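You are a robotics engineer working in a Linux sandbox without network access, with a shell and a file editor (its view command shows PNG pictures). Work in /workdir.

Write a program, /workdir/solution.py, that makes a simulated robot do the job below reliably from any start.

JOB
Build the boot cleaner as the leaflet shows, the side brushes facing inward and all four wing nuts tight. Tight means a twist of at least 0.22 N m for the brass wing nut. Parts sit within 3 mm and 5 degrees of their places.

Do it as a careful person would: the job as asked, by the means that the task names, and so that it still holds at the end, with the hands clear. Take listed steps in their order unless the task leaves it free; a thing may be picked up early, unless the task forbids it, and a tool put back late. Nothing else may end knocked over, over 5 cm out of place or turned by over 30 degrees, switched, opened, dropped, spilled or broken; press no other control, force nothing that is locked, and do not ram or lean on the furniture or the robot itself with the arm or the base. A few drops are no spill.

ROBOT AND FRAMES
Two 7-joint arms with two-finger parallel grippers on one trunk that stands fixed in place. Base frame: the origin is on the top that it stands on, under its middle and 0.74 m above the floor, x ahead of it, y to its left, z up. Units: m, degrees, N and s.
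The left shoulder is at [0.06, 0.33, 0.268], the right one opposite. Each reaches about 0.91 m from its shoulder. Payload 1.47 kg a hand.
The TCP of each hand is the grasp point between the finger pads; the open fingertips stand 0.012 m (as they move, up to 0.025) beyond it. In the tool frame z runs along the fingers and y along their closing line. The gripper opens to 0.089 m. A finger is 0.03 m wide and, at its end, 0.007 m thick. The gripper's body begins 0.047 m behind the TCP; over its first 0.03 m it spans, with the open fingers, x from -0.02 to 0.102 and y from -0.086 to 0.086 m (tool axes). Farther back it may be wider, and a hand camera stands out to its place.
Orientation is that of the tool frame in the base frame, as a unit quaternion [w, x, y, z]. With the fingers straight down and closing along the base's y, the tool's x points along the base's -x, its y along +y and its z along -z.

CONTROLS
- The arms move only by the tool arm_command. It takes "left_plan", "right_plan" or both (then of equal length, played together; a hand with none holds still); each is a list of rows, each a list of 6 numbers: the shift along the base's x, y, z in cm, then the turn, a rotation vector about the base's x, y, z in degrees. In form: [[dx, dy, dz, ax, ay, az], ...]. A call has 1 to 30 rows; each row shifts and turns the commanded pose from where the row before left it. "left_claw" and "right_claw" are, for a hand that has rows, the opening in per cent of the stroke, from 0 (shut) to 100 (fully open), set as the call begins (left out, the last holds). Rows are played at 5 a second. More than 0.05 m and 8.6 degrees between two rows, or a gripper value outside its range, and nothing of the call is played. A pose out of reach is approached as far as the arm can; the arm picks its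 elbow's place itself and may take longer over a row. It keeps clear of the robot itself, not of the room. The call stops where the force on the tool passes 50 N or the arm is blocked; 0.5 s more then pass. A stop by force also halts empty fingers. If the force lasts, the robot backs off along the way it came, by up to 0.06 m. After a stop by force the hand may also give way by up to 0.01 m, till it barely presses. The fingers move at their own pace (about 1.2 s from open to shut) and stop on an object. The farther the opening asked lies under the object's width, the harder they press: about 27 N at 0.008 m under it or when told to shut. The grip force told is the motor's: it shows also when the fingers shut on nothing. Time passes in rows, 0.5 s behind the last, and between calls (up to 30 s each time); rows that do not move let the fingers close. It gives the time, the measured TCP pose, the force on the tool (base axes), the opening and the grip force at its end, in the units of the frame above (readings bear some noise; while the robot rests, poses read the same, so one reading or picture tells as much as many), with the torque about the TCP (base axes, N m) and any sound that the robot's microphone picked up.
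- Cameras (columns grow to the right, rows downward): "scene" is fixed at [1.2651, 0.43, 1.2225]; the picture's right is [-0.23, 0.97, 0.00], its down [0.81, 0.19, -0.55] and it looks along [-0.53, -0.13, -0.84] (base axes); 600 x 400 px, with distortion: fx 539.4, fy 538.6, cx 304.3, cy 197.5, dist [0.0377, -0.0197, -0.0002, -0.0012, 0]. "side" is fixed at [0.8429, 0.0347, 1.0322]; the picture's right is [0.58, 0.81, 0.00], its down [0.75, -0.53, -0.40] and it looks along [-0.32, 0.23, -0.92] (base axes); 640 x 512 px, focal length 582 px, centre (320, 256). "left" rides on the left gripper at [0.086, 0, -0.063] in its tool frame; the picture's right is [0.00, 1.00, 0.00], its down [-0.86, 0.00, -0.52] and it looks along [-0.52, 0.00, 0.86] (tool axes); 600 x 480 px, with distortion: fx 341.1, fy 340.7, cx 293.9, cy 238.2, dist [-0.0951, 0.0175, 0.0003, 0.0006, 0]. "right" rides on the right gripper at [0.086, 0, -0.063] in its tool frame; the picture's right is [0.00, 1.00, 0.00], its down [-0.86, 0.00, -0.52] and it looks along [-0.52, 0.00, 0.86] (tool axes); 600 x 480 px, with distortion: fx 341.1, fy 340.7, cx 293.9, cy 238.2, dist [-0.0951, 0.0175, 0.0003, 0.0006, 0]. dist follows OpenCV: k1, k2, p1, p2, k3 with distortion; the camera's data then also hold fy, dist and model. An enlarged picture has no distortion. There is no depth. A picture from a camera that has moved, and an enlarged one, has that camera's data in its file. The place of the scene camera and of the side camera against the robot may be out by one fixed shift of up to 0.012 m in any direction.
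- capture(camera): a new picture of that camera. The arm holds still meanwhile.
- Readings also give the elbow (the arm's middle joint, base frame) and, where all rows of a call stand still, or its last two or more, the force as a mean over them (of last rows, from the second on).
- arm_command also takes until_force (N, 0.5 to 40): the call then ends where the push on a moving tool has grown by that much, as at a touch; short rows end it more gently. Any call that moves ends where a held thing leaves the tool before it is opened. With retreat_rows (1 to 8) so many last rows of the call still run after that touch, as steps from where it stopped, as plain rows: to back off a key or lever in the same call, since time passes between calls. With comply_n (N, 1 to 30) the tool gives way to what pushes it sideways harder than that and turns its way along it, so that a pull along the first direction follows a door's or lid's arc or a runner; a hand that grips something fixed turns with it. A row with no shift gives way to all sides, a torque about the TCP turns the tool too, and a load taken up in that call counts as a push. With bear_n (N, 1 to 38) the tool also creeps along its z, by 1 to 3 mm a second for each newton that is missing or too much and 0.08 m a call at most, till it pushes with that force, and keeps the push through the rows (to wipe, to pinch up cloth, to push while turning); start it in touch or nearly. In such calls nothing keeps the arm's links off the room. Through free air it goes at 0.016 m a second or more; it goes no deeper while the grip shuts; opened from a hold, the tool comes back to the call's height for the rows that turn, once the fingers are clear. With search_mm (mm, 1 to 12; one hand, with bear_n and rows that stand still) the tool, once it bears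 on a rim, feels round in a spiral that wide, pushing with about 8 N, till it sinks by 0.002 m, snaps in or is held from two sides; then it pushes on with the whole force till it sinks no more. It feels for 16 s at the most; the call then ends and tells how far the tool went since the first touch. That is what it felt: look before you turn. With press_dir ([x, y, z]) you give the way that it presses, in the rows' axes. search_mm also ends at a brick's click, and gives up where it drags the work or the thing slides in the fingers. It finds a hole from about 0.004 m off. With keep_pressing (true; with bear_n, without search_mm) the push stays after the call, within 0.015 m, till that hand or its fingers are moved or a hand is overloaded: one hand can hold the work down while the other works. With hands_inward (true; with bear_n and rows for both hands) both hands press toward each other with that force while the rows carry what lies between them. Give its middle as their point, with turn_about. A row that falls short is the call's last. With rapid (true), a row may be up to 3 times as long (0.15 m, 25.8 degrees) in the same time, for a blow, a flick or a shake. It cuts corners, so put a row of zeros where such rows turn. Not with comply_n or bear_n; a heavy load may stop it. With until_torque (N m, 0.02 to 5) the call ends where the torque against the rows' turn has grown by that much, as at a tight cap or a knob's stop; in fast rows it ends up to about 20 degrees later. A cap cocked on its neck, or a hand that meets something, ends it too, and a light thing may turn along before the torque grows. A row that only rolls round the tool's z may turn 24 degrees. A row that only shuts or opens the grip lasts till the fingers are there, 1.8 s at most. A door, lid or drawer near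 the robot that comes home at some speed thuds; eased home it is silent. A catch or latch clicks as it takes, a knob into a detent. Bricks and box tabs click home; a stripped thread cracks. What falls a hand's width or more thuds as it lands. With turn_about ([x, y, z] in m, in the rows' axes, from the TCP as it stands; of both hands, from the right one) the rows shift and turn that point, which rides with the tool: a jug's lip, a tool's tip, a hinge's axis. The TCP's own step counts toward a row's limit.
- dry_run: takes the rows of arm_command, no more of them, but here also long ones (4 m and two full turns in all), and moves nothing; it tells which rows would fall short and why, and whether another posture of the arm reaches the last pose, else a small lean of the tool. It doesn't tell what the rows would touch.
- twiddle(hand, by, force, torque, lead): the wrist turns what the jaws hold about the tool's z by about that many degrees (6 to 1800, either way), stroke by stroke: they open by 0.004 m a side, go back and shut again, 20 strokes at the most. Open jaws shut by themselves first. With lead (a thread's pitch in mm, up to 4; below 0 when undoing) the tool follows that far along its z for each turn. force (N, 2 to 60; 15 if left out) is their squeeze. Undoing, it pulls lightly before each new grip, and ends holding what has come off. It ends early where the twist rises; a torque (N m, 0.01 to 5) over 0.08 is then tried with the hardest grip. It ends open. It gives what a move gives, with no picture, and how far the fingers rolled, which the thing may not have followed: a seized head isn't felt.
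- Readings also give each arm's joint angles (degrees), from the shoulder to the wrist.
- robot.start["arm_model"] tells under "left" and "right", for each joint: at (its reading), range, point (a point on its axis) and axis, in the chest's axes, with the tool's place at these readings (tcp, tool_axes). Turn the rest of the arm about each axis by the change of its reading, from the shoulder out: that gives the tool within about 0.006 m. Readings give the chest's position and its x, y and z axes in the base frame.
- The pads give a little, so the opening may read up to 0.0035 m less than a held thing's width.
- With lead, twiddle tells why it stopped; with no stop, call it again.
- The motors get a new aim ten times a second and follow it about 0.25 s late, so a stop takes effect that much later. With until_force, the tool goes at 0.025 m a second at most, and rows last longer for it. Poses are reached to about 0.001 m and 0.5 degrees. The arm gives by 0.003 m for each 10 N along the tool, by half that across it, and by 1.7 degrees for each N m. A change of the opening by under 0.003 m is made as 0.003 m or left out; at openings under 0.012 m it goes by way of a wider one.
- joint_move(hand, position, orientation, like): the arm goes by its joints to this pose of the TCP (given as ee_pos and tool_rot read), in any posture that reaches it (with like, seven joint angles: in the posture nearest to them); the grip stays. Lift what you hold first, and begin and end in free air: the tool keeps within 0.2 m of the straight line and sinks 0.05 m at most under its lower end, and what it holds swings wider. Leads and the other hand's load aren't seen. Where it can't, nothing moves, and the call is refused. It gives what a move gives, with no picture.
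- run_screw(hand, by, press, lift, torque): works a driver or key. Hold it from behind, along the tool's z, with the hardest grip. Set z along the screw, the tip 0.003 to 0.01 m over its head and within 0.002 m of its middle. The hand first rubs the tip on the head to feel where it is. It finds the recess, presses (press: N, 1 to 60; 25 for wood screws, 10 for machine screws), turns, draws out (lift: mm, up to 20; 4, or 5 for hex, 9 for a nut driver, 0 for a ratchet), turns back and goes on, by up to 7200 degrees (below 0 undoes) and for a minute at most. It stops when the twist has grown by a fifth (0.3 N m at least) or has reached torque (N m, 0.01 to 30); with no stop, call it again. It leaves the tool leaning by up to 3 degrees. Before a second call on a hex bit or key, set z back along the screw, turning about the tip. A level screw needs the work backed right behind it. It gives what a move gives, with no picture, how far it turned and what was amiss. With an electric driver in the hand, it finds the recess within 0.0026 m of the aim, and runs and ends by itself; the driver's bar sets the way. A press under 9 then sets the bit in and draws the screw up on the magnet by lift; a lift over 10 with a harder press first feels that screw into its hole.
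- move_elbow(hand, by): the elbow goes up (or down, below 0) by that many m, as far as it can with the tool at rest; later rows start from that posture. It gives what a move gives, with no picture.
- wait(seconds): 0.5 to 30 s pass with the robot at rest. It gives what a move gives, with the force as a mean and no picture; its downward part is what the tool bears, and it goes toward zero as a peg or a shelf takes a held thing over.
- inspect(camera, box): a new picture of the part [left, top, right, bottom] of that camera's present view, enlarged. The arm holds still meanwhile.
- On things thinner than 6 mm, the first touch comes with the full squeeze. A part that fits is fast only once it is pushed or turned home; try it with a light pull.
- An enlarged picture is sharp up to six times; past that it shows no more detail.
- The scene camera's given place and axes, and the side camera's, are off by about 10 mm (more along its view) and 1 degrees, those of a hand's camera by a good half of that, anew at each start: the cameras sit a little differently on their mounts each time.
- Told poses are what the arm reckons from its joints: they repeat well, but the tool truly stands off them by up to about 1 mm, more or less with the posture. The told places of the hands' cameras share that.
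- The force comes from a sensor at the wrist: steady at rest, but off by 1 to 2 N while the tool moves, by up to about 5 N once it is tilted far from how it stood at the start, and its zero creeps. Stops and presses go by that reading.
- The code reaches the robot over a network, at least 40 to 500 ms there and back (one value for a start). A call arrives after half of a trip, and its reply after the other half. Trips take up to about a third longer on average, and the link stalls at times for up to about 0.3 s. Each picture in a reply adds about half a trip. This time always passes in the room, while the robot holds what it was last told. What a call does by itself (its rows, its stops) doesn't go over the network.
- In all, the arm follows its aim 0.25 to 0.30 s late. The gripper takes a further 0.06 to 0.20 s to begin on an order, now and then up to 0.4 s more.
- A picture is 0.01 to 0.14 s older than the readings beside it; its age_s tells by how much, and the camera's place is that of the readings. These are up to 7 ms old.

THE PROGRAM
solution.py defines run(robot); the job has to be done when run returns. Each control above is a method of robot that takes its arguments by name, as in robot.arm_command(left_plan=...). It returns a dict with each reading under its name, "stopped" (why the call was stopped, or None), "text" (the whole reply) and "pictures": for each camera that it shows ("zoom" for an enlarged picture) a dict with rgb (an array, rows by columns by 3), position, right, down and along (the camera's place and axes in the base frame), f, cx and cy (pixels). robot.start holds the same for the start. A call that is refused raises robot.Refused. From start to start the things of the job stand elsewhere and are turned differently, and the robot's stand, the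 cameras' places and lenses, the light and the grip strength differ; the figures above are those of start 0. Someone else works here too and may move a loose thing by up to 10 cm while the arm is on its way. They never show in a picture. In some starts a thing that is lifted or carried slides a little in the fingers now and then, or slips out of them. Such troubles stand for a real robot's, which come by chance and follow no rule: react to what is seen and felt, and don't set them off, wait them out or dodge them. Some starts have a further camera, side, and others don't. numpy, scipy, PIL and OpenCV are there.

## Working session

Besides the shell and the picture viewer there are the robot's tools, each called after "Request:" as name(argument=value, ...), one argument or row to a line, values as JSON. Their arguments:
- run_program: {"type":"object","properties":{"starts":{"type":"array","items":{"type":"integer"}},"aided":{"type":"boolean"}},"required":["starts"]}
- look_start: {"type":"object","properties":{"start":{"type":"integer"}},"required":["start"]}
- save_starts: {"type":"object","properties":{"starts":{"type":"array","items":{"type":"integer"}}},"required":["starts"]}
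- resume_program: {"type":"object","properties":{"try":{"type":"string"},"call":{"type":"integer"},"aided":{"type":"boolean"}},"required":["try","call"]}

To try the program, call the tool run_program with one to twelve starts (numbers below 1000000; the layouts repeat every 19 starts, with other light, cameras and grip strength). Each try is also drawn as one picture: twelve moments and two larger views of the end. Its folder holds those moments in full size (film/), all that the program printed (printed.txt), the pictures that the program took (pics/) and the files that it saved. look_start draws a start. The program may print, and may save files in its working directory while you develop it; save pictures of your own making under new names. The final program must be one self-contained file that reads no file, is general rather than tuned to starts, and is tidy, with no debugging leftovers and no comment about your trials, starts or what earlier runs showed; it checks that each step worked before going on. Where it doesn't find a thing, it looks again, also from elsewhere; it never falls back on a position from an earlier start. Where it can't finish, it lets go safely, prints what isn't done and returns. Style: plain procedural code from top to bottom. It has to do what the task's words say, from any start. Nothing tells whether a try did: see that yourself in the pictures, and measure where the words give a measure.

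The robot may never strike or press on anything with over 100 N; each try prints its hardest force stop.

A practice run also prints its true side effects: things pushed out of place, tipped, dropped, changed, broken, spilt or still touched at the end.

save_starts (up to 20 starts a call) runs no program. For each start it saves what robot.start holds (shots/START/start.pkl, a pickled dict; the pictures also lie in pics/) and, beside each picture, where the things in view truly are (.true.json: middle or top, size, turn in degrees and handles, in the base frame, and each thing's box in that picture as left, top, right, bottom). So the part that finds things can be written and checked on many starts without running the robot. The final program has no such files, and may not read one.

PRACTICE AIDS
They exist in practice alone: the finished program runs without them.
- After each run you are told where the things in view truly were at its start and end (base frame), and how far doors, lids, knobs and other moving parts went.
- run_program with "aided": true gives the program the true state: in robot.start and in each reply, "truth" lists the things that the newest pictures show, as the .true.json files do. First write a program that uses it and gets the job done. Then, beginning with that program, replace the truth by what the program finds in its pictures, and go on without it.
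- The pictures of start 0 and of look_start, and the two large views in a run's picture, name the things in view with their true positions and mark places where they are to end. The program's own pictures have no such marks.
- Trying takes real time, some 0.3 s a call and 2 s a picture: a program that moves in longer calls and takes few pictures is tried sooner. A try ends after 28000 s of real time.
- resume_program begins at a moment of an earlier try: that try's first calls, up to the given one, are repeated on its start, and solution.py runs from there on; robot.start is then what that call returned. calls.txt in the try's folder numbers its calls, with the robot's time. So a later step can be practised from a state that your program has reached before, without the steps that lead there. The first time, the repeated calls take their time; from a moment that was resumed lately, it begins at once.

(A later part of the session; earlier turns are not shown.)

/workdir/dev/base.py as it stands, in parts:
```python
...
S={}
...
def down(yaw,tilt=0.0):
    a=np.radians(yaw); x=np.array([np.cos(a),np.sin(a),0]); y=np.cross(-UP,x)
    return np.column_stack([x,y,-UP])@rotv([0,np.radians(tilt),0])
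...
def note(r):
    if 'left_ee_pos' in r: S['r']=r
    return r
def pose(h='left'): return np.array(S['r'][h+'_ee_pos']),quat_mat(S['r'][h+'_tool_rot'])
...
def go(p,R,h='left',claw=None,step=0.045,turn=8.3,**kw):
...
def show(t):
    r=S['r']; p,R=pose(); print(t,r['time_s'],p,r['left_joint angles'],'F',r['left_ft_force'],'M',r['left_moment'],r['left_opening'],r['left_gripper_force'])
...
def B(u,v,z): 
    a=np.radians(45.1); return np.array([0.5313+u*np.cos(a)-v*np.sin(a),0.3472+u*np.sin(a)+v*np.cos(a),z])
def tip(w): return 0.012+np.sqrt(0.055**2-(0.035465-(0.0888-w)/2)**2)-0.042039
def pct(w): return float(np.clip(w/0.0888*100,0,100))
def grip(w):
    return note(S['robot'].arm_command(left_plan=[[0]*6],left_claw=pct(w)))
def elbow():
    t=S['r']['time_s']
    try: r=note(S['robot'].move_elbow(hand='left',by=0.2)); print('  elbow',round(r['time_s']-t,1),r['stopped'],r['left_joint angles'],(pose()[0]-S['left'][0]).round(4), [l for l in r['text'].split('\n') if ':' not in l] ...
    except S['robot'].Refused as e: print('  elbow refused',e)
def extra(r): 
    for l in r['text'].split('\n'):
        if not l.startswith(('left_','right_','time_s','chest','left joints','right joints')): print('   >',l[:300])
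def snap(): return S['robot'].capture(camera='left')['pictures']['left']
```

View /workdir/tmp/a.png

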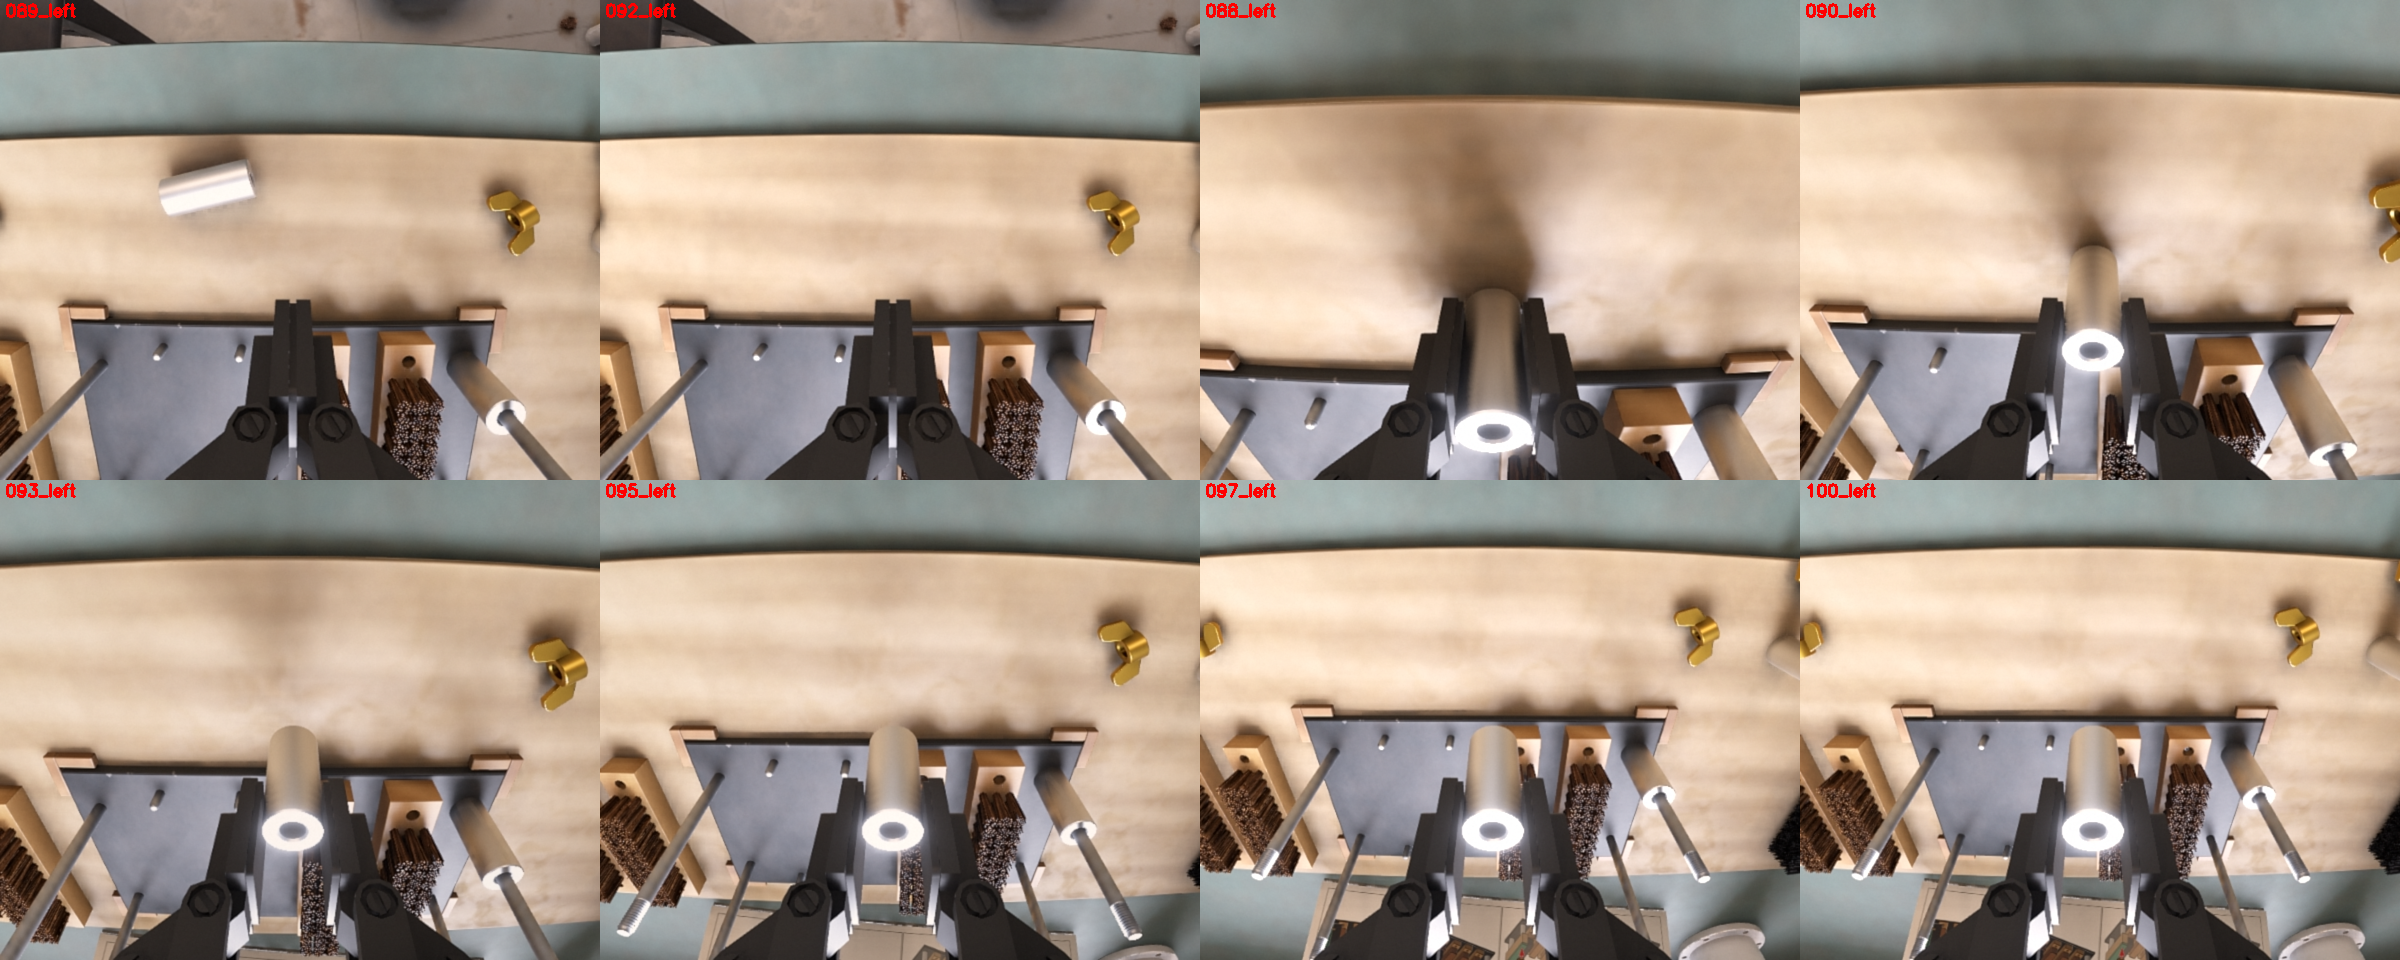

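```bash
cd /workdir; cat >> dev/base.py <<'E'
def settle(p,R,n=3):
    log=[]
    for i in range(n+1):
        e=p-pose()[0]; log.append((e*1e3).round(1).tolist())
        if np.linalg.norm(e[:2])<0.0004 or i==n: break
        go(S['left'][0]+e*[0.7,0.7,0],R)
    print('   settle',log)
def pick(P,R,w,wo,zsafe=0.17):
    p0,R0=S['left']; go([p0[0],p0[1],max(p0[2],zsafe)],R0)
    p=np.array(P)-R[:,2]*tip(w)
    go([p[0],p[1],zsafe],R,claw=pct(wo)); elbow(); go(p+[0,0,0.05],R); snap()
    r=go(p,R,until_force=6); show('at'); extra(r); r=grip(w-0.009); show('grip'); extra(r)
    r=go(p+[0,0,0.05],R,step=0.008); show('lifted'); extra(r); snap()
    r=go([p[0],p[1],zsafe+0.02],R)
def put(P,R,w,wo,h,zsafe=0.19):
    p=np.array(P)-R[:,2]*tip(w)
    go([p[0],p[1],zsafe],R); elbow(); go(p+[0,0,h+0.004],R); settle(p,R); show('above'); snap()
    for k in range(3):
        q=S['left'][0]; r=go([q[0],q[1],p[2]-0.004],R,until_force=10); show('down'); print('  rest',(pose()[0]-p).round(4))
        if pose()[0][2]-p[2]<0.002: break
    grip(wo); show('open'); p=S['left'][0]; r=go([p[0],p[1],zsafe],R); extra(r)
E
cat dev/base.py > solution.py; cat >> solution.py <<'E'
def run(robot):
    S['robot']=robot; note(robot.start)
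    go([0.35,-0.25,0.33],down(180),h='right')
    go([0.48,0.36,0.30],down(150)); go([0.53,0.35,0.25],down(-45),claw=50); elbow()
    zp=0.017
    print('SLEEVE'); pick([0.58,0.215,0.021],down(-45,30),0.022,0.04); put(B(-.118,-.05,zp+0.012),down(-45,30),0.022,0.03,0.11,0.21)
    print('SLEEVE2'); pick([0.609,0.26,0.021],down(-45,30),0.022,0.04); put(B(-.118,.05,zp+0.012),down(-45,30),0.022,0.03,0.11,0.21)
    print('SIDE'); pick([0.291,0.128,0.014],down(-45),0.052,0.068); put(B(-.118+.014,0,zp+0.05+0.005),down(-44.9),0.052,0.066,0.06)
    print('RAIL'); pick([0.243,0.08,0.0165],down(-45),0.024,0.04); put(B(-.118,0,zp+0.09+0.0005),down(-44.9),0.024,0.034,0.02)
    go(B(-.1,0,0.25),down(-45)); snap()
    print('NUT'); a=np.array([np.cos(np.radians(75)),np.sin(np.radians(75)),0])
    pick(np.array([0.535,0.144,0.011])+a*0.0075,down(-105),0.04,0.056,0.1)
    q=B(-.25,-.03,0.12); go(q,down(-105)); go(q,down(45)); elbow(); R=down(45,68)
    go(q,R); show('tilted'); snap(); robot.capture(camera='scene'); robot.capture(camera='side')
    go(B(-.25,-.03,0.05),R); show('low'); r=go(B(-.25,-.03,0.02),R,until_force=3); show('touch'); extra(r); snap(); robot.capture(camera='scene')
    grip(0.056); snap(); q=S['left'][0]; go(q+[0,0,.06],R); go(q+[0,0,.08],down(45)); snap(); show('end')
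E
```

```text
(no output)
```

Request:
run_program(
  starts=[2],
  aided=true,
)

```text
start 2: the program ran to its end; ended at 166 s after 115 calls; force stops 1, the hardest at 62 N; side effects: none; picture: runs/009_start2/film.png
truly, at the start (base frame, m): sole brush middle [0.385, 0.223, 0.03], turned 45.0 degrees; sole brush middle [0.342, 0.179, 0.03], turned 45.0 degrees; sole brush middle [0.654, 0.491, 0.03], turned 45.0 degrees; sole brush middle [0.698, 0.535, 0.03], turned 45.0 degrees; side brush middle [0.291, 0.128, 0.029], turned 45.0 degrees; top rail middle [0.243, 0.08, 0.021], turned 45.0 degrees; side brush middle [0.853, 0.458, 0.029], turned 137.0 degrees; top rail middle [0.797, 0.634, 0.021], turned 45.0 degrees; spacer sleeve middle [0.476, 0.101, 0.034], turned -11.0 degrees; spacer sleeve middle [0.609, 0.26, 0.034], turned -88.0 degrees; spacer sleeve middle [0.58, 0.215, 0.034], turned 40.0 degrees; spacer sleeve middle [0.792, 0.486, 0.034], turned -124.0 degrees; brass wing nut middle [0.425, 0.013, 0.017], turned 40.0 degrees; brass wing nut middle [0.512, 0.063, 0.017], turned 43.0 degrees; brass wing nut middle [0.535, 0.144, 0.017], turned 165.0 degrees; brass wing nut middle [0.77, 0.385, 0.017], turned 51.0 degrees
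truly, at the end (base frame, m): sole brush middle [0.386, 0.223, 0.03], turned 46.0 degrees; sole brush middle [0.341, 0.179, 0.03], turned 45.0 degrees; sole brush middle [0.654, 0.491, 0.03], turned 45.0 degrees; sole brush middle [0.698, 0.535, 0.03], turned 45.0 degrees; side brush middle [0.458, 0.273, 0.087], turned 45.0 degrees; top rail middle [0.448, 0.263, 0.112], turned 45.0 degrees; side brush middle [0.853, 0.458, 0.029], turned 137.0 degrees; top rail middle [0.797, 0.634, 0.021], turned 45.0 degrees; spacer sleeve middle [0.476, 0.101, 0.034], turned -11.0 degrees; spacer sleeve middle [0.412, 0.298, 0.042], turned -88.0 degrees; spacer sleeve middle [0.482, 0.228, 0.042], turned 51.0 degrees; spacer sleeve middle [0.792, 0.486, 0.034], turned -124.0 degrees; brass wing nut middle [0.426, 0.013, 0.017], turned 40.0 degrees; brass wing nut middle [0.512, 0.063, 0.017], turned 43.0 degrees; brass wing nut middle [0.396, 0.169, 0.017], turned -42.0 degrees; brass wing nut middle [0.77, 0.385, 0.017], turned 51.0 degrees
 -0.4] M [0.03, 0.07, 0.0] 0.0239 22.7
  rest [0.0005 0.0003 0.0081]
stopped stopped in row 1 (left hand): the force on the tool changed by as much as was asked; the commanded pose now lies on the row's line, as far along as the tool got
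down 125.8 [0.4484 0.2641 0.1353] [11.9, -6.6, -2.2, 140.8, -0.3, 45.9, -34.9] F [-0.6, 0.0, 1.1] M [0.07, 0.09, 0.0] 0.0239 22.5
  rest [0.0004 0.0005 0.0029]
stopped stopped in row 1 (left hand): the force on the tool changed by as much as was asked; the commanded pose now lies on the row's line, as far along as the tool got
down 127.0 [0.4484 0.2641 0.1353] [11.8, -6.6, -2.2, 140.8, -0.2, 45.9, -35.0] F [0.0, -0.3, 1.1] M [0.06, 0.1, -0.02] 0.0239 22.7
  rest [0.0004 0.0005 0.0029]
open 128.1 [0.4484 0.2641 0.1352] [11.8, -6.6, -2.2, 140.8, -0.2, 45.9, -34.9] F [0.4, -0.3, 0.4] M [0.04, 0.06, 0.0] 0.0344 0.2
NUT
  elbow 1.0 None [17.1, 16.9, 3.6, 118.0, -1.8, 45.0, -83.3] [ 0.0003  0.0008 -0.0001] []
at 140.7 [0.5364 0.1522 0.0349] [17.1, 24.3, 3.5, 119.8, -2.9, 35.8, -82.5] F [0.3, -0.3, 0.5] M [0.04, 0.05, 0.0] 0.0564 0.1
grip 142.8 [0.5362 0.1523 0.0348] [17.1, 24.3, 3.5, 119.8, -2.9, 35.8, -82.5] F [0.5, -0.3, 0.5] M [0.05, 0.08, 0.0] 0.0403 27.1
lifted 145.7 [0.5363 0.1513 0.0832] [16.6, 18.6, 4.2, 118.7, -2.3, 42.6, -82.8] F [0.4, -0.3, 0.2] M [0.05, 0.07, 0.0] 0.0403 27.8
  elbow 1.0 None [5.7, -11.1, 24.1, 147.5, 7.0, 43.0, 69.2] [ 0.      0.0004 -0.0015] []
tilted 156.7 [0.3759 0.1496 0.1186] [9.3, 20.6, 56.2, 140.3, -72.0, 92.8, 158.9] F [-0.2, 0.3, -0.1] M [-0.03, 0.03, -0.01] 0.0403 27.9
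stopped stopped in row 2 (left hand): the force on the tool passed its limit at 62 N (the readings are from after the stop); the commanded pose is now the measured one
low 158.8 [0.3806 0.1538 0.0677] [17.3, 33.6, 46.9, 136.4, -77.6, 98.2, 165.9] F [0.6, 0.5, 0.3] M [-0.08, 0.08, 0.01] 0.0403 27.6
stopped stopped in row 1 (left hand): the force on the tool changed by as much as was asked; the commanded pose now lies on the row's line, as far along as the tool got
touch 160.0 [0.3806 0.1529 0.0678] [17.1, 33.2, 47.0, 136.6, -77.6, 97.5, 166.0] F [0.3, -0.1, 1.2] M [-0.05, 0.09, 0.03] 0.0403 27.3
   > stops so far: 1, the hardest at 62 N
   > stopped in row 1 (left hand): the force on the tool changed by as much as was asked; the commanded pose now lies on the row's line, as far along as the tool got
end 165.8 [0.3796 0.1525 0.1469] [9.7, -14.1, 19.3, 145.2, 5.8, 48.4, 69.6] F [0.2, -0.2, 0.4] M [0.03, 0.04, -0.01] 0.0561 0.1
```

```bash
cd /workdir; cat runs/009_start2/printed.txt | cut -c1-190 | grep -v '^   >\|^stopped';  ls runs/009*/pics | grep png | tr '\n' ' '; tail -1 runs/009*/calls.txt
```

```text
  elbow 1.0 None [-29.8, -0.4, 27.3, 113.8, 0.0, 66.6, -47.6] [ 0.0012  0.0003 -0.0008] []
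SLEEVE
  elbow 1.1 None [-22.7, 2.8, 31.5, 132.8, 39.5, 25.2, -69.6] [ 0.0004  0.001  -0.0003] []
at 19.1 [0.5717 0.224  0.0417] [-28.2, 26.2, 40.7, 133.8, 43.1, 2.3, -81.7] F [0.0, 0.2, 0.4] M [0.0, 0.01, 0.0] 0.04 0.0
grip 21.1 [0.5718 0.2242 0.0417] [-28.2, 26.2, 40.7, 133.8, 43.1, 2.3, -81.8] F [0.0, 0.2, 0.4] M [-0.01, 0.02, -0.01] 0.022 27.3
lifted 23.3 [0.5713 0.2245 0.0915] [-27.7, 16.0, 39.1, 134.7, 41.7, 11.0, -76.3] F [0.1, 0.0, -0.4] M [0.0, 0.02, -0.01] 0.022 27.6
  elbow 1.3 None [-9.9, -21.3, 16.7, 148.4, 44.2, 35.4, -71.0] [ 0.0004  0.0007 -0.0008] []
   settle [[0.0, -1.0, -113.3], [-0.3, 0.3, -113.0], [-0.3, 0.2, -113.0]]
above 30.6 [0.4749 0.2369 0.1636] [-6.9, -15.1, 16.4, 151.0, 51.1, 27.1, -78.1] F [0.1, 0.0, -0.3] M [0.01, 0.02, 0.0] 0.022 27.7
down 35.3 [0.4752 0.2361 0.0837] [-1.5, 0.0, 15.6, 149.7, 72.5, 14.8, -99.4] F [0.3, -1.5, 2.8] M [0.25, 0.23, 0.08] 0.022 27.4
  rest [ 0.0006 -0.001   0.0331]
down 36.5 [0.4751 0.2362 0.0841] [-1.4, -0.2, 15.5, 149.7, 73.4, 14.7, -100.3] F [1.2, -1.1, 0.3] M [0.05, 0.07, -0.01] 0.022 27.5
  rest [ 0.0005 -0.0009  0.0335]
down 37.6 [0.4749 0.236  0.0836] [-1.4, -0.1, 15.4, 149.7, 72.2, 15.0, -98.9] F [0.0, -1.6, 2.8] M [0.28, 0.19, 0.1] 0.022 28.0
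  rest [ 0.0003 -0.0011  0.033 ]
open 38.9 [0.4746 0.2371 0.084 ] [-1.5, -0.2, 15.2, 149.7, 72.8, 15.3, -100.0] F [0.0, -1.2, 3.2] M [0.25, 0.21, 0.07] 0.0304 0.0
SLEEVE2
  elbow 1.0 None [-8.6, 6.7, 10.7, 126.7, 41.9, 30.1, -77.4] [-0.0007  0.0015  0.0008] []
at 49.5 [0.6    0.2698 0.0438] [-12.0, 24.4, 17.7, 125.7, 60.6, 15.3, -99.7] F [0.2, 0.0, 0.5] M [0.03, 0.04, -0.01] 0.0397 0.1
grip 51.0 [0.5998 0.2699 0.0437] [-12.0, 24.4, 17.6, 125.7, 60.6, 15.3, -99.7] F [0.0, 0.0, 0.6] M [0.02, 0.05, -0.01] 0.0217 23.0
lifted 53.1 [0.5999 0.2705 0.093 ] [-9.9, 16.7, 14.1, 127.4, 52.6, 20.8, -89.9] F [0.3, -0.1, -0.1] M [0.04, 0.05, -0.01] 0.0217 22.7
  elbow 1.0 None [-14.1, -37.2, 5.5, 159.4, 40.7, 46.2, -80.5] [ 0.0007  0.0015 -0.0001] []
   settle [[-0.0, -1.3, -114.6], [-0.0, -0.4, -114.1]]
above 59.5 [0.4038 0.3081 0.1647] [-10.5, -31.4, 4.7, 163.2, 46.7, 37.3, -86.8] F [0.1, 0.1, -0.1] M [0.01, 0.04, -0.01] 0.0217 22.5
down 61.1 [0.4036 0.3087 0.1609] [-10.0, -30.7, 4.4, 163.4, 47.2, 36.5, -87.5] F [0.3, -0.1, -0.3] M [0.03, 0.05, -0.02] 0.0217 22.2
  rest [-0.0002  0.001   0.1103]
down 62.4 [0.404  0.3084 0.1608] [-9.8, -30.6, 4.3, 163.4, 47.2, 36.3, -87.5] F [0.2, -0.2, 0.0] M [0.04, 0.07, -0.01] 0.0217 22.4
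  rest [0.0002 0.0007 0.1102]
down 67.9 [0.4033 0.3085 0.0516] [2.2, -5.7, -0.8, 160.9, 84.7, 20.0, -123.9] F [-1.0, 0.8, 1.1] M [-0.01, 0.01, -0.02] 0.0217 23.2
  rest [-0.0005  0.0008  0.001 ]
open 69.2 [0.4033 0.3085 0.0515] [2.2, -5.7, -0.8, 160.9, 84.7, 20.0, -123.9] F [0.2, 0.0, 0.4] M [0.02, 0.04, -0.01] 0.0295 0.0
SIDE
  elbow 1.4 None [13.6, -31.6, 26.3, 153.3, 16.6, 56.7, -17.9] [ 0.0006  0.0005 -0.0007] []
at 80.0 [0.2912 0.128  0.0351] [8.8, -6.8, 34.5, 162.0, 10.0, 23.9, -11.0] F [0.4, -0.1, 0.4] M [0.02, 0.05, 0.0] 0.0676 0.0
grip 81.6 [0.2913 0.1279 0.0353] [8.8, -6.9, 34.5, 162.0, 10.0, 23.9, -11.0] F [0.3, 0.1, 0.6] M [-0.06, -0.02, 0.0] 0.0521 24.3
lifted 83.7 [0.2916 0.1281 0.0857] [12.6, -18.9, 30.9, 160.2, 16.2, 37.2, -15.9] F [0.2, -0.1, -0.7] M [0.02, 0.02, 0.0] 0.0521 23.9
  elbow 1.0 None [-0.5, -10.3, 8.4, 134.6, 1.9, 55.5, -38.3] [ 0.0004 -0.001  -0.001 ] []
   settle [[-0.5, 0.4, -63.9], [-0.5, 0.4, -63.4], [0.8, -0.8, -63.0], [-0.6, 0.7, -63.6]]
above 94.1 [0.4585 0.2728 0.1578] [-0.5, -7.5, 8.4, 137.4, 1.6, 50.0, -38.1] F [0.3, -0.2, -0.8] M [0.04, 0.03, 0.0] 0.0521 23.5
down 96.3 [0.4582 0.2734 0.1383] [-0.4, -5.5, 8.5, 138.9, 1.2, 46.6, -37.8] F [0.0, 0.2, -0.9] M [0.06, 0.06, 0.0] 0.0521 23.6
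  rest [ 0.0003 -0.0001  0.0441]
down 98.9 [0.4586 0.2739 0.093 ] [-0.4, 0.2, 8.5, 141.6, 0.0, 38.2, -36.9] F [-1.1, 0.2, 4.1] M [0.07, 0.07, -0.06] 0.0521 23.5
  rest [ 0.0007  0.0004 -0.0012]
open 100.7 [0.4585 0.2739 0.0929] [-0.4, 0.2, 8.5, 141.5, 0.1, 38.3, -37.0] F [0.3, -0.3, 0.3] M [0.06, 0.04, 0.0] 0.0663 0.0
RAIL
  elbow 1.2 None [29.8, -30.2, 23.1, 152.9, 14.0, 56.1, -2.7] [ 0.      0.0005 -0.0002] []
at 110.3 [0.243  0.08   0.0421] [26.1, -7.8, 29.5, 161.4, 9.3, 25.6, 2.3] F [0.6, -0.1, 0.3] M [0.02, 0.09, 0.0] 0.0403 0.1
grip 111.9 [0.243  0.08   0.0421] [26.1, -7.8, 29.5, 161.4, 9.3, 25.6, 2.3] F [0.7, 0.0, 0.4] M [0.0, 0.07, 0.0] 0.0239 22.1
lifted 114.0 [0.2435 0.0807 0.0916] [28.7, -18.8, 26.8, 159.4, 13.9, 38.3, -1.4] F [0.1, -0.1, -0.8] M [0.02, 0.02, 0.0] 0.0239 22.1
  elbow 1.0 None [12.0, -12.0, -2.2, 136.2, -0.5, 55.9, -34.6] [-0.0005 -0.0006  0.0001] []
   settle [[0.5, 0.7, -24.7], [-0.2, 0.8, -24.3], [-0.1, -0.3, -24.1]]
above 122.3 [0.4481 0.2639 0.1565] [11.9, -8.9, -2.3, 139.2, -0.4, 49.8, -34.8] F [0.3, -0.3, -0.3] M [0.05, 0.05, 0.0] 0.0239 22.0
down 124.4 [0.4485 0.2639 0.1405] [11.9, -7.2, -2.2, 140.4, -0.3, 46.9, -34.9] F [0.4, 0.0, -0.4] M [0.03, 0.07, 0.0] 0.0239 22.7
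  rest [0.0005 0.0003 0.0081]
down 125.8 [0.4484 0.2641 0.1353] [11.9, -6.6, -2.2, 140.8, -0.3, 45.9, -34.9] F [-0.6, 0.0, 1.1] M [0.07, 0.09, 0.0] 0.0239 22.5
  rest [0.0004 0.0005 0.0029]
down 127.0 [0.4484 0.2641 0.1353] [11.8, -6.6, -2.2, 140.8, -0.2, 45.9, -35.0] F [0.0, -0.3, 1.1] M [0.06, 0.1, -0.02] 0.0239 22.7
  rest [0.0004 0.0005 0.0029]
open 128.1 [0.4484 0.2641 0.1352] [11.8, -6.6, -2.2, 140.8, -0.2, 45.9, -34.9] F [0.4, -0.3, 0.4] M [0.04, 0.06, 0.0] 0.0344 0.2
NUT
  elbow 1.0 None [17.1, 16.9, 3.6, 118.0, -1.8, 45.0, -83.3] [ 0.0003  0.0008 -0.0001] []
at 140.7 [0.5364 0.1522 0.0349] [17.1, 24.3, 3.5, 119.8, -2.9, 35.8, -82.5] F [0.3, -0.3, 0.5] M [0.04, 0.05, 0.0] 0.0564 0.1
grip 142.8 [0.5362 0.1523 0.0348] [17.1, 24.3, 3.5, 119.8, -2.9, 35.8, -82.5] F [0.5, -0.3, 0.5] M [0.05, 0.08, 0.0] 0.0403 27.1
lifted 145.7 [0.5363 0.1513 0.0832] [16.6, 18.6, 4.2, 118.7, -2.3, 42.6, -82.8] F [0.4, -0.3, 0.2] M [0.05, 0.07, 0.0] 0.0403 27.8
  elbow 1.0 None [5.7, -11.1, 24.1, 147.5, 7.0, 43.0, 69.2] [ 0.      0.0004 -0.0015] []
tilted 156.7 [0.3759 0.1496 0.1186] [9.3, 20.6, 56.2, 140.3, -72.0, 92.8, 158.9] F [-0.2, 0.3, -0.1] M [-0.03, 0.03, -0.01] 0.0403 27.9
low 158.8 [0.3806 0.1538 0.0677] [17.3, 33.6, 46.9, 136.4, -77.6, 98.2, 165.9] F [0.6, 0.5, 0.3] M [-0.08, 0.08, 0.01] 0.0403 27.6
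touch 160.0 [0.3806 0.1529 0.0678] [17.1, 33.2, 47.0, 136.6, -77.6, 97.5, 166.0] F [0.3, -0.1, 1.2] M [-0.05, 0.09, 0.03] 0.0403 27.3
end 165.8 [0.3796 0.1525 0.1469] [9.7, -14.1, 19.3, 145.2, 5.8, 48.4, 69.6] F [0.2, -0.2, 0.4] M [0.03, 0.04, -0.01] 0.0561 0.1
000_left.png 000_right.png 000_scene.png 000_side.png 011_left.png 016_left.png 024_left.png 037_left.png 042_left.png 049_left.png 061_left.png 066_left.png 076_left.png 087_left.png 092_left.png 100_left.png 108_left.png 114_left.png 119_left.png 126_left.png 127_scene.png 128_side.png 131_left.png 132_scene.png 134_left.png 137_left.png 115 165.9 s capture
```

```bash
cd /workdir; ls; ls runs; cat dev/base.py; echo ------; cat dev/tools.py
```

```text
dev
pics
runs
shots
solution.py
start0
tmp
002_start2
003_start2
004_start2
005_start2
006_start2
007_start2
008_start2
009_start2
import numpy as np, cv2, pickle, time
from scipy.spatial.transform import Rotation as Rot
from scipy.optimize import least_squares
S={}
UP=np.array([0,0,1.])
def rotv(v): return cv2.Rodrigues(np.array(v,float))[0]
def vec_of(R): return Rot.from_matrix(R).as_rotvec()
def quat_mat(q): return Rot.from_quat([q[1],q[2],q[3],q[0]]).as_matrix()
def down(yaw,tilt=0.0):
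    a=np.radians(yaw); x=np.array([np.cos(a),np.sin(a),0]); y=np.cross(-UP,x)
    return np.column_stack([x,y,-UP])@rotv([0,np.radians(tilt),0])
def split(R):
    ax=np.cross(-UP,R[:,2]); s=np.linalg.norm(ax); sw=ax/max(s,1e-9)*np.arctan2(s,-R[2,2])
    x=rotv(-sw)@R[:,0]; return sw,np.degrees(np.arctan2(x[1],x[0]))
def wrap(a): return (a+180)%360-180
def fk(q,h='left'):
    m=S['robot'].start['arm_model'][h] if 'model' not in S else S['model'][h]
    R=np.eye(3); t=np.array(S['r']['chest position']); pts=[]; axs=[]
    for p,a,d in zip(np.array(m['point']),np.array(m['axis']),np.radians(q-np.array(m['at']))):
        pts.append(R@p+t); axs.append(R@a); Q=rotv(a/np.linalg.norm(a)*d); t=t+R@(p-Q@p); R=R@Q
    p=R@m['tcp']+t; pts=np.array(pts); axs=np.array(axs)
    return p,R@np.array(m['tool_axes']).T,np.vstack([np.cross(axs,p-pts).T,axs.T]),pts
def note(r):
    if 'left_ee_pos' in r: S['r']=r
    return r
def pose(h='left'): return np.array(S['r'][h+'_ee_pos']),quat_mat(S['r'][h+'_tool_rot'])
def az(p,h='left'): return np.degrees(np.arctan2(p[1]-(0.33 if h=='left' else -0.33),p[0]-0.06))
def go(p,R,h='left',claw=None,step=0.045,turn=8.3,**kw):
    p0,R0=S.get(h) or pose(h); p=np.array(p,float)
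    s0,y0=split(R0); s1,y1=split(R)
    q7=S['r'][h+'_joint angles'][6]
    y0=az(p0,h)+q7+wrap(y0-az(p0,h)-q7) if h=='left' else y0
    y1=az(p,h)+wrap(y1-az(p,h)) if h=='left' else y0+wrap(y1-y0)
    n=max(1,int(np.ceil(max(np.linalg.norm(p-p0)/step,(abs(y1-y0)+np.degrees(np.linalg.norm(s1-s0)))/turn))))
    rows=[]; Rp=R0
    for k in range(1,n+1):
        Rk=rotv(s0+(s1-s0)*k/n)@down(y0+(y1-y0)*k/n)
        rows.append([float(v) for v in np.r_[(p-p0)*100/n,np.degrees(vec_of(Rk@Rp.T))]]); Rp=Rk
    S[h]=(p,R)
    for k in range(0,n,30):
        a={h+'_plan':rows[k:k+30]}
        if claw is not None: a[h+'_claw']=float(claw)
        r=note(S['robot'].arm_command(**a,**kw))
        if r['stopped']: print('stopped',r['stopped']); S[h]=pose(h); break
    return r
def show(t):
    r=S['r']; p,R=pose(); print(t,r['time_s'],p,r['left_joint angles'],'F',r['left_ft_force'],'M',r['left_moment'],r['left_opening'],r['left_gripper_force'])
def proj0(pic,P):
    d=P-pic['position']; x=np.array([d@pic['right'],d@pic['down'],d@pic['along']]); x=x[:2]/x[2]; r2=x@x
    if 'dist' in pic: x=x*(1+pic['dist'][0]*r2+pic['dist'][1]*r2*r2)
    return x*pic['f']+[pic['cx'],pic['cy']]
def zoom(cam,pic,P,b):
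    H,W=pic['rgb'].shape[:2]; c=np.clip(proj0(pic,np.array(P)),[b,b*H/W],[W-b,H-b*H/W])
    return S['robot'].inspect(camera=cam,box=[float(v) for v in(c[0]-b,c[1]-b*H/W,c[0]+b,c[1]+b*H/W)])
def B(u,v,z): 
    a=np.radians(45.1); return np.array([0.5313+u*np.cos(a)-v*np.sin(a),0.3472+u*np.sin(a)+v*np.cos(a),z])
def tip(w): return 0.012+np.sqrt(0.055**2-(0.035465-(0.0888-w)/2)**2)-0.042039
def pct(w): return float(np.clip(w/0.0888*100,0,100))
def grip(w):
    return note(S['robot'].arm_command(left_plan=[[0]*6],left_claw=pct(w)))
def elbow():
    t=S['r']['time_s']
    try: r=note(S['robot'].move_elbow(hand='left',by=0.2)); print('  elbow',round(r['time_s']-t,1),r['stopped'],r['left_joint angles'],(pose()[0]-S['left'][0]).round(4), [l for l in r['text'].split('\n') if ':' not in l])
    except S['robot'].Refused as e: print('  elbow refused',e)
def extra(r): 
    for l in r['text'].split('\n'):
        if not l.startswith(('left_','right_','time_s','chest','left joints','right joints')): print('   >',l[:300])
def snap(): return S['robot'].capture(camera='left')['pictures']['left']
def settle(p,R,n=3):
    log=[]
    for i in range(n+1):
        e=p-pose()[0]; log.append((e*1e3).round(1).tolist())
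        if np.linalg.norm(e[:2])<0.0004 or i==n: break
        go(S['left'][0]+e*[0.7,0.7,0],R)
    print('   settle',log)
def pick(P,R,w,wo,zsafe=0.17):
    p0,R0=S['left']; go([p0[0],p0[1],max(p0[2],zsafe)],R0)
    p=np.array(P)-R[:,2]*tip(w)
    go([p[0],p[1],zsafe],R,claw=pct(wo)); elbow(); go(p+[0,0,0.05],R); snap()
    r=go(p,R,until_force=6); show('at'); extra(r); r=grip(w-0.009); show('grip'); extra(r)
    r=go(p+[0,0,0.05],R,step=0.008); show('lifted'); extra(r); snap()
    r=go([p[0],p[1],zsafe+0.02],R)
def put(P,R,w,wo,h,zsafe=0.19):
    p=np.array(P)-R[:,2]*tip(w)
    go([p[0],p[1],zsafe],R); elbow(); go(p+[0,0,h+0.004],R); settle(p,R); show('above'); snap()
    for k in range(3):
        q=S['left'][0]; r=go([q[0],q[1],p[2]-0.004],R,until_force=10); show('down'); print('  rest',(pose()[0]-p).round(4))
        if pose()[0][2]-p[2]<0.002: break
    grip(wo); show('open'); p=S['left'][0]; r=go([p[0],p[1],zsafe],R); extra(r)
------
import json,cv2,numpy as np,glob,pickle
from scipy.spatial.transform import Rotation as Rot
from scipy.optimize import least_squares
from scipy import ndimage
def rotv(v): return Rot.from_rotvec(v).as_matrix()
def load(f):
    d=json.load(open(f[:-4]+'.json')); d={k:(np.array(v,float) if isinstance(v,list) else v) for k,v in d.items()}
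    d['rgb']=cv2.imread(f)[:,:,::-1].copy(); d['name']=f.split('/')[-1]; return d
def campose(pic,m):
    R=np.column_stack([pic['right'],pic['down'],pic['along']]); u,_,vt=np.linalg.svd(R); R=u@vt
    return pic['position']+R@m[:3],R@rotv(m[3:])
def proj(pic,m,P):
    c,R=campose(pic,m); X=(P-c)@R; x=X[...,:2]/X[...,2:]
    if 'dist' in pic:
        k=pic['dist']; r2=(x*x).sum(-1,keepdims=True); a,b=x[...,:1],x[...,1:]
        x=x*(1+k[0]*r2+k[1]*r2*r2)+np.concatenate([2*k[2]*a*b+k[3]*(r2+2*a*a),k[2]*(r2+2*b*b)+2*k[3]*a*b],-1)
    return x*[pic['f'],pic.get('fy',pic['f'])]+[pic['cx'],pic['cy']]
def ray(pic,m,px):
    c,R=campose(pic,m); px=np.atleast_2d(np.array(px,float))
    K=np.array([[pic['f'],0,pic['cx']],[0,pic.get('fy',pic['f']),pic['cy']],[0,0,1]])
    x=cv2.undistortPoints(px[:,None],K,pic.get('dist',np.zeros(5)))[:,0]
    return c,np.c_[x,np.ones(len(x))]@R.T
def onplane(pic,m,px,z):
    c,d=ray(pic,m,px); return c+d*((z-c[2])/d[:,2:])
def seg(a,b,n):
    a,b=np.array(a,float),np.array(b,float); t=(np.arange(n)[:,None]+.5)/n
    return np.c_[a+t*(b-a),np.tile((b-a)/np.linalg.norm(b-a),(n,1))]
def circ(c,r,n):
    t=np.arange(n)*2*np.pi/n; z=0*t
    return np.c_[c[0]+r*np.cos(t),c[1]+r*np.sin(t),c[2]+z,-np.sin(t),np.cos(t),z]
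def limbs(c,r,z0,z1,eye,n):
    d=eye[:2]-c[:2]; L=np.hypot(*d); a=np.arctan2(d[1],d[0]); b=np.arccos(min(r/L,1))
    return np.vstack([seg([c[0]+r*np.cos(a+s*b),c[1]+r*np.sin(a+s*b),z0],[c[0]+r*np.cos(a+s*b),c[1]+r*np.sin(a+s*b),z1],n) for s in(1,-1)])
def search(img,p,n,rng):
    s=np.arange(-rng-1,rng+1.01,0.5); q=p[:,None]+n[:,None]*s[None,:,None]; t=n[:,::-1]*[1,-1]
    prof=sum(cv2.remap(img,(q[...,0]+k*t[:,:1]).astype('f4'),(q[...,1]+k*t[:,1:]).astype('f4'),cv2.INTER_LINEAR,borderMode=cv2.BORDER_REPLICATE) for k in(-1,0,1))/3
    g=np.linalg.norm(prof[:,2:]-prof[:,:-2],axis=2); s=s[1:-1]
    i=(g*np.exp(-.5*(s/rng)**2))[:,1:-1].argmax(1)+1; k=np.arange(len(p))
    a,b,c=g[k,i-1],g[k,i],g[k,i+1]; off=s[i]+0.5*np.clip(0.5*(a-c)/np.minimum(a-2*b+c,-1e-6),-1,1)
    ok=(b>=a)&(b>=c)&(b>4)&(p[:,0]>3)&(p[:,1]>3)&(p[:,0]<img.shape[1]-4)&(p[:,1]<img.shape[0]-4)
    return p+n*off[:,None],ok
def fit(pics,model,x,ranges,prior=None,scale=1e-3):
    """model(x,i,pic)->(mount, edges Nx6 world); ranges in mm"""
    for rg in ranges:
        obs=[]
        for i,pic in enumerate(pics):
            m,E=model(x,i,pic); p=proj(pic,m,E[:,:3]); t=proj(pic,m,E[:,:3]+1e-4*E[:,3:])-p; t/=np.linalg.norm(t,axis=1)[:,None]; n=t[:,::-1]*[1,-1]
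            sc=pic['f']/np.median(np.linalg.norm(E[:,:3]-pic['position'],axis=1))*1e-3
            if 'f32' not in pic: pic['f32']=cv2.GaussianBlur(pic['rgb'].astype('f4'),(0,0),0.8)
            q,ok=search(pic['f32'],p,n,max(1.5,rg*sc)); obs.append((q,n,ok,sc))
        def res(x):
            out=[]
            for i,(pic,(q,n,ok,sc)) in enumerate(zip(pics,obs)):
                m,E=model(x,i,pic); out.append((((proj(pic,m,E[:,:3])-q)*n).sum(1)/sc)[ok])
            if prior: out.append(prior(x))
            return np.concatenate(out)
        r=least_squares(res,x,loss='cauchy',f_scale=max(0.15,rg/4),x_scale=scale,max_nfev=15); x=r.x
        print(rg,len(r.fun),np.median(abs(r.fun)).round(3),(abs(r.fun)<0.3).mean().round(2))
    return x
def draw(pics,model,x,out,n=3):
    ims=[]
    for i,pic in enumerate(pics):
        m,E=model(x,i,pic); im=pic['rgb'][:,:,::-1].copy()
        for p in proj(pic,m,E[:,:3]):
            if abs(p).max()<2000: cv2.circle(im,(int(p[0]*16),int(p[1]*16)),12,(0,0,255),-1,cv2.LINE_AA,4)
        ims.append(cv2.resize(im,(600,480)))
    while len(ims)%n: ims.append(0*ims[0])
    cv2.imwrite(out,np.vstack([np.hstack(ims[i:i+n]) for i in range(0,len(ims),n)]))
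```

```bash
cd /workdir; cat solution.py | sed -n '/^def run/,$p'; cat tmp/cat.py; cat tmp/lay.py; ls runs/009_start2/pics | tail -30
```

```text
def run(robot):
    S['robot']=robot; note(robot.start)
    go([0.35,-0.25,0.33],down(180),h='right')
    go([0.48,0.36,0.30],down(150)); go([0.53,0.35,0.25],down(-45),claw=50); elbow()
    zp=0.017
    print('SLEEVE'); pick([0.58,0.215,0.021],down(-45,30),0.022,0.04); put(B(-.118,-.05,zp+0.012),down(-45,30),0.022,0.03,0.11,0.21)
    print('SLEEVE2'); pick([0.609,0.26,0.021],down(-45,30),0.022,0.04); put(B(-.118,.05,zp+0.012),down(-45,30),0.022,0.03,0.11,0.21)
    print('SIDE'); pick([0.291,0.128,0.014],down(-45),0.052,0.068); put(B(-.118+.014,0,zp+0.05+0.005),down(-44.9),0.052,0.066,0.06)
    print('RAIL'); pick([0.243,0.08,0.0165],down(-45),0.024,0.04); put(B(-.118,0,zp+0.09+0.0005),down(-44.9),0.024,0.034,0.02)
    go(B(-.1,0,0.25),down(-45)); snap()
    print('NUT'); a=np.array([np.cos(np.radians(75)),np.sin(np.radians(75)),0])
    pick(np.array([0.535,0.144,0.011])+a*0.0075,down(-105),0.04,0.056,0.1)
    q=B(-.25,-.03,0.12); go(q,down(-105)); go(q,down(45)); elbow(); R=down(45,68)
    go(q,R); show('tilted'); snap(); robot.capture(camera='scene'); robot.capture(camera='side')
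    go(B(-.25,-.03,0.05),R); show('low'); r=go(B(-.25,-.03,0.02),R,until_force=3); show('touch'); extra(r); snap(); robot.capture(camera='scene')
    grip(0.056); snap(); q=S['left'][0]; go(q+[0,0,.06],R); go(q+[0,0,.08],down(45)); snap(); show('end')
import sys,cv2,numpy as np
out=sys.argv[1]; n=int(sys.argv[2]); fs=sys.argv[3:]
ims=[]
for f in fs:
    im=cv2.imread(f); im=cv2.resize(im,(600,480)) if im.shape[:2]!=(480,600) else im
    cv2.putText(im,f.split('/')[-1][:-4],(5,16),0,0.55,(0,0,255),2); ims.append(im)
while len(ims)%n: ims.append(np.zeros_like(ims[0]))
cv2.imwrite(out,np.vstack([np.hstack(ims[i:i+n]) for i in range(0,len(ims),n)]))
import pickle,json,numpy as np,glob,sys
for s in range(19):
    T={}
    for f in glob.glob(f'/workdir/shots/{s}/pics/*.true.json'):
        for t in json.load(open(f))['things']:
            T[(t['name'],tuple(t['centre']))]=t
    print('start',s,len(T))
    for nm in sorted(set(k[0] for k in T)):
        print('   ',nm,' '.join(f"({t['centre'][0]:.3f},{t['centre'][1]:.3f},{t['centre'][2]:.3f}|{t['yaw']:.0f}|{t['tilt']})" for k,t in sorted(T.items()) if k[0]==nm))
066_left.json
066_left.png
076_left.json
076_left.png
087_left.json
087_left.png
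092_left.json
092_left.png
100_left.json
100_left.png
108_left.json
108_left.png
114_left.json
114_left.png
119_left.json
119_left.png
126_left.json
126_left.png
127_scene.json
127_scene.png
128_side.json
128_side.png
131_left.json
131_left.png
132_scene.json
132_scene.png
134_left.json
134_left.png
137_left.json
137_left.png
```

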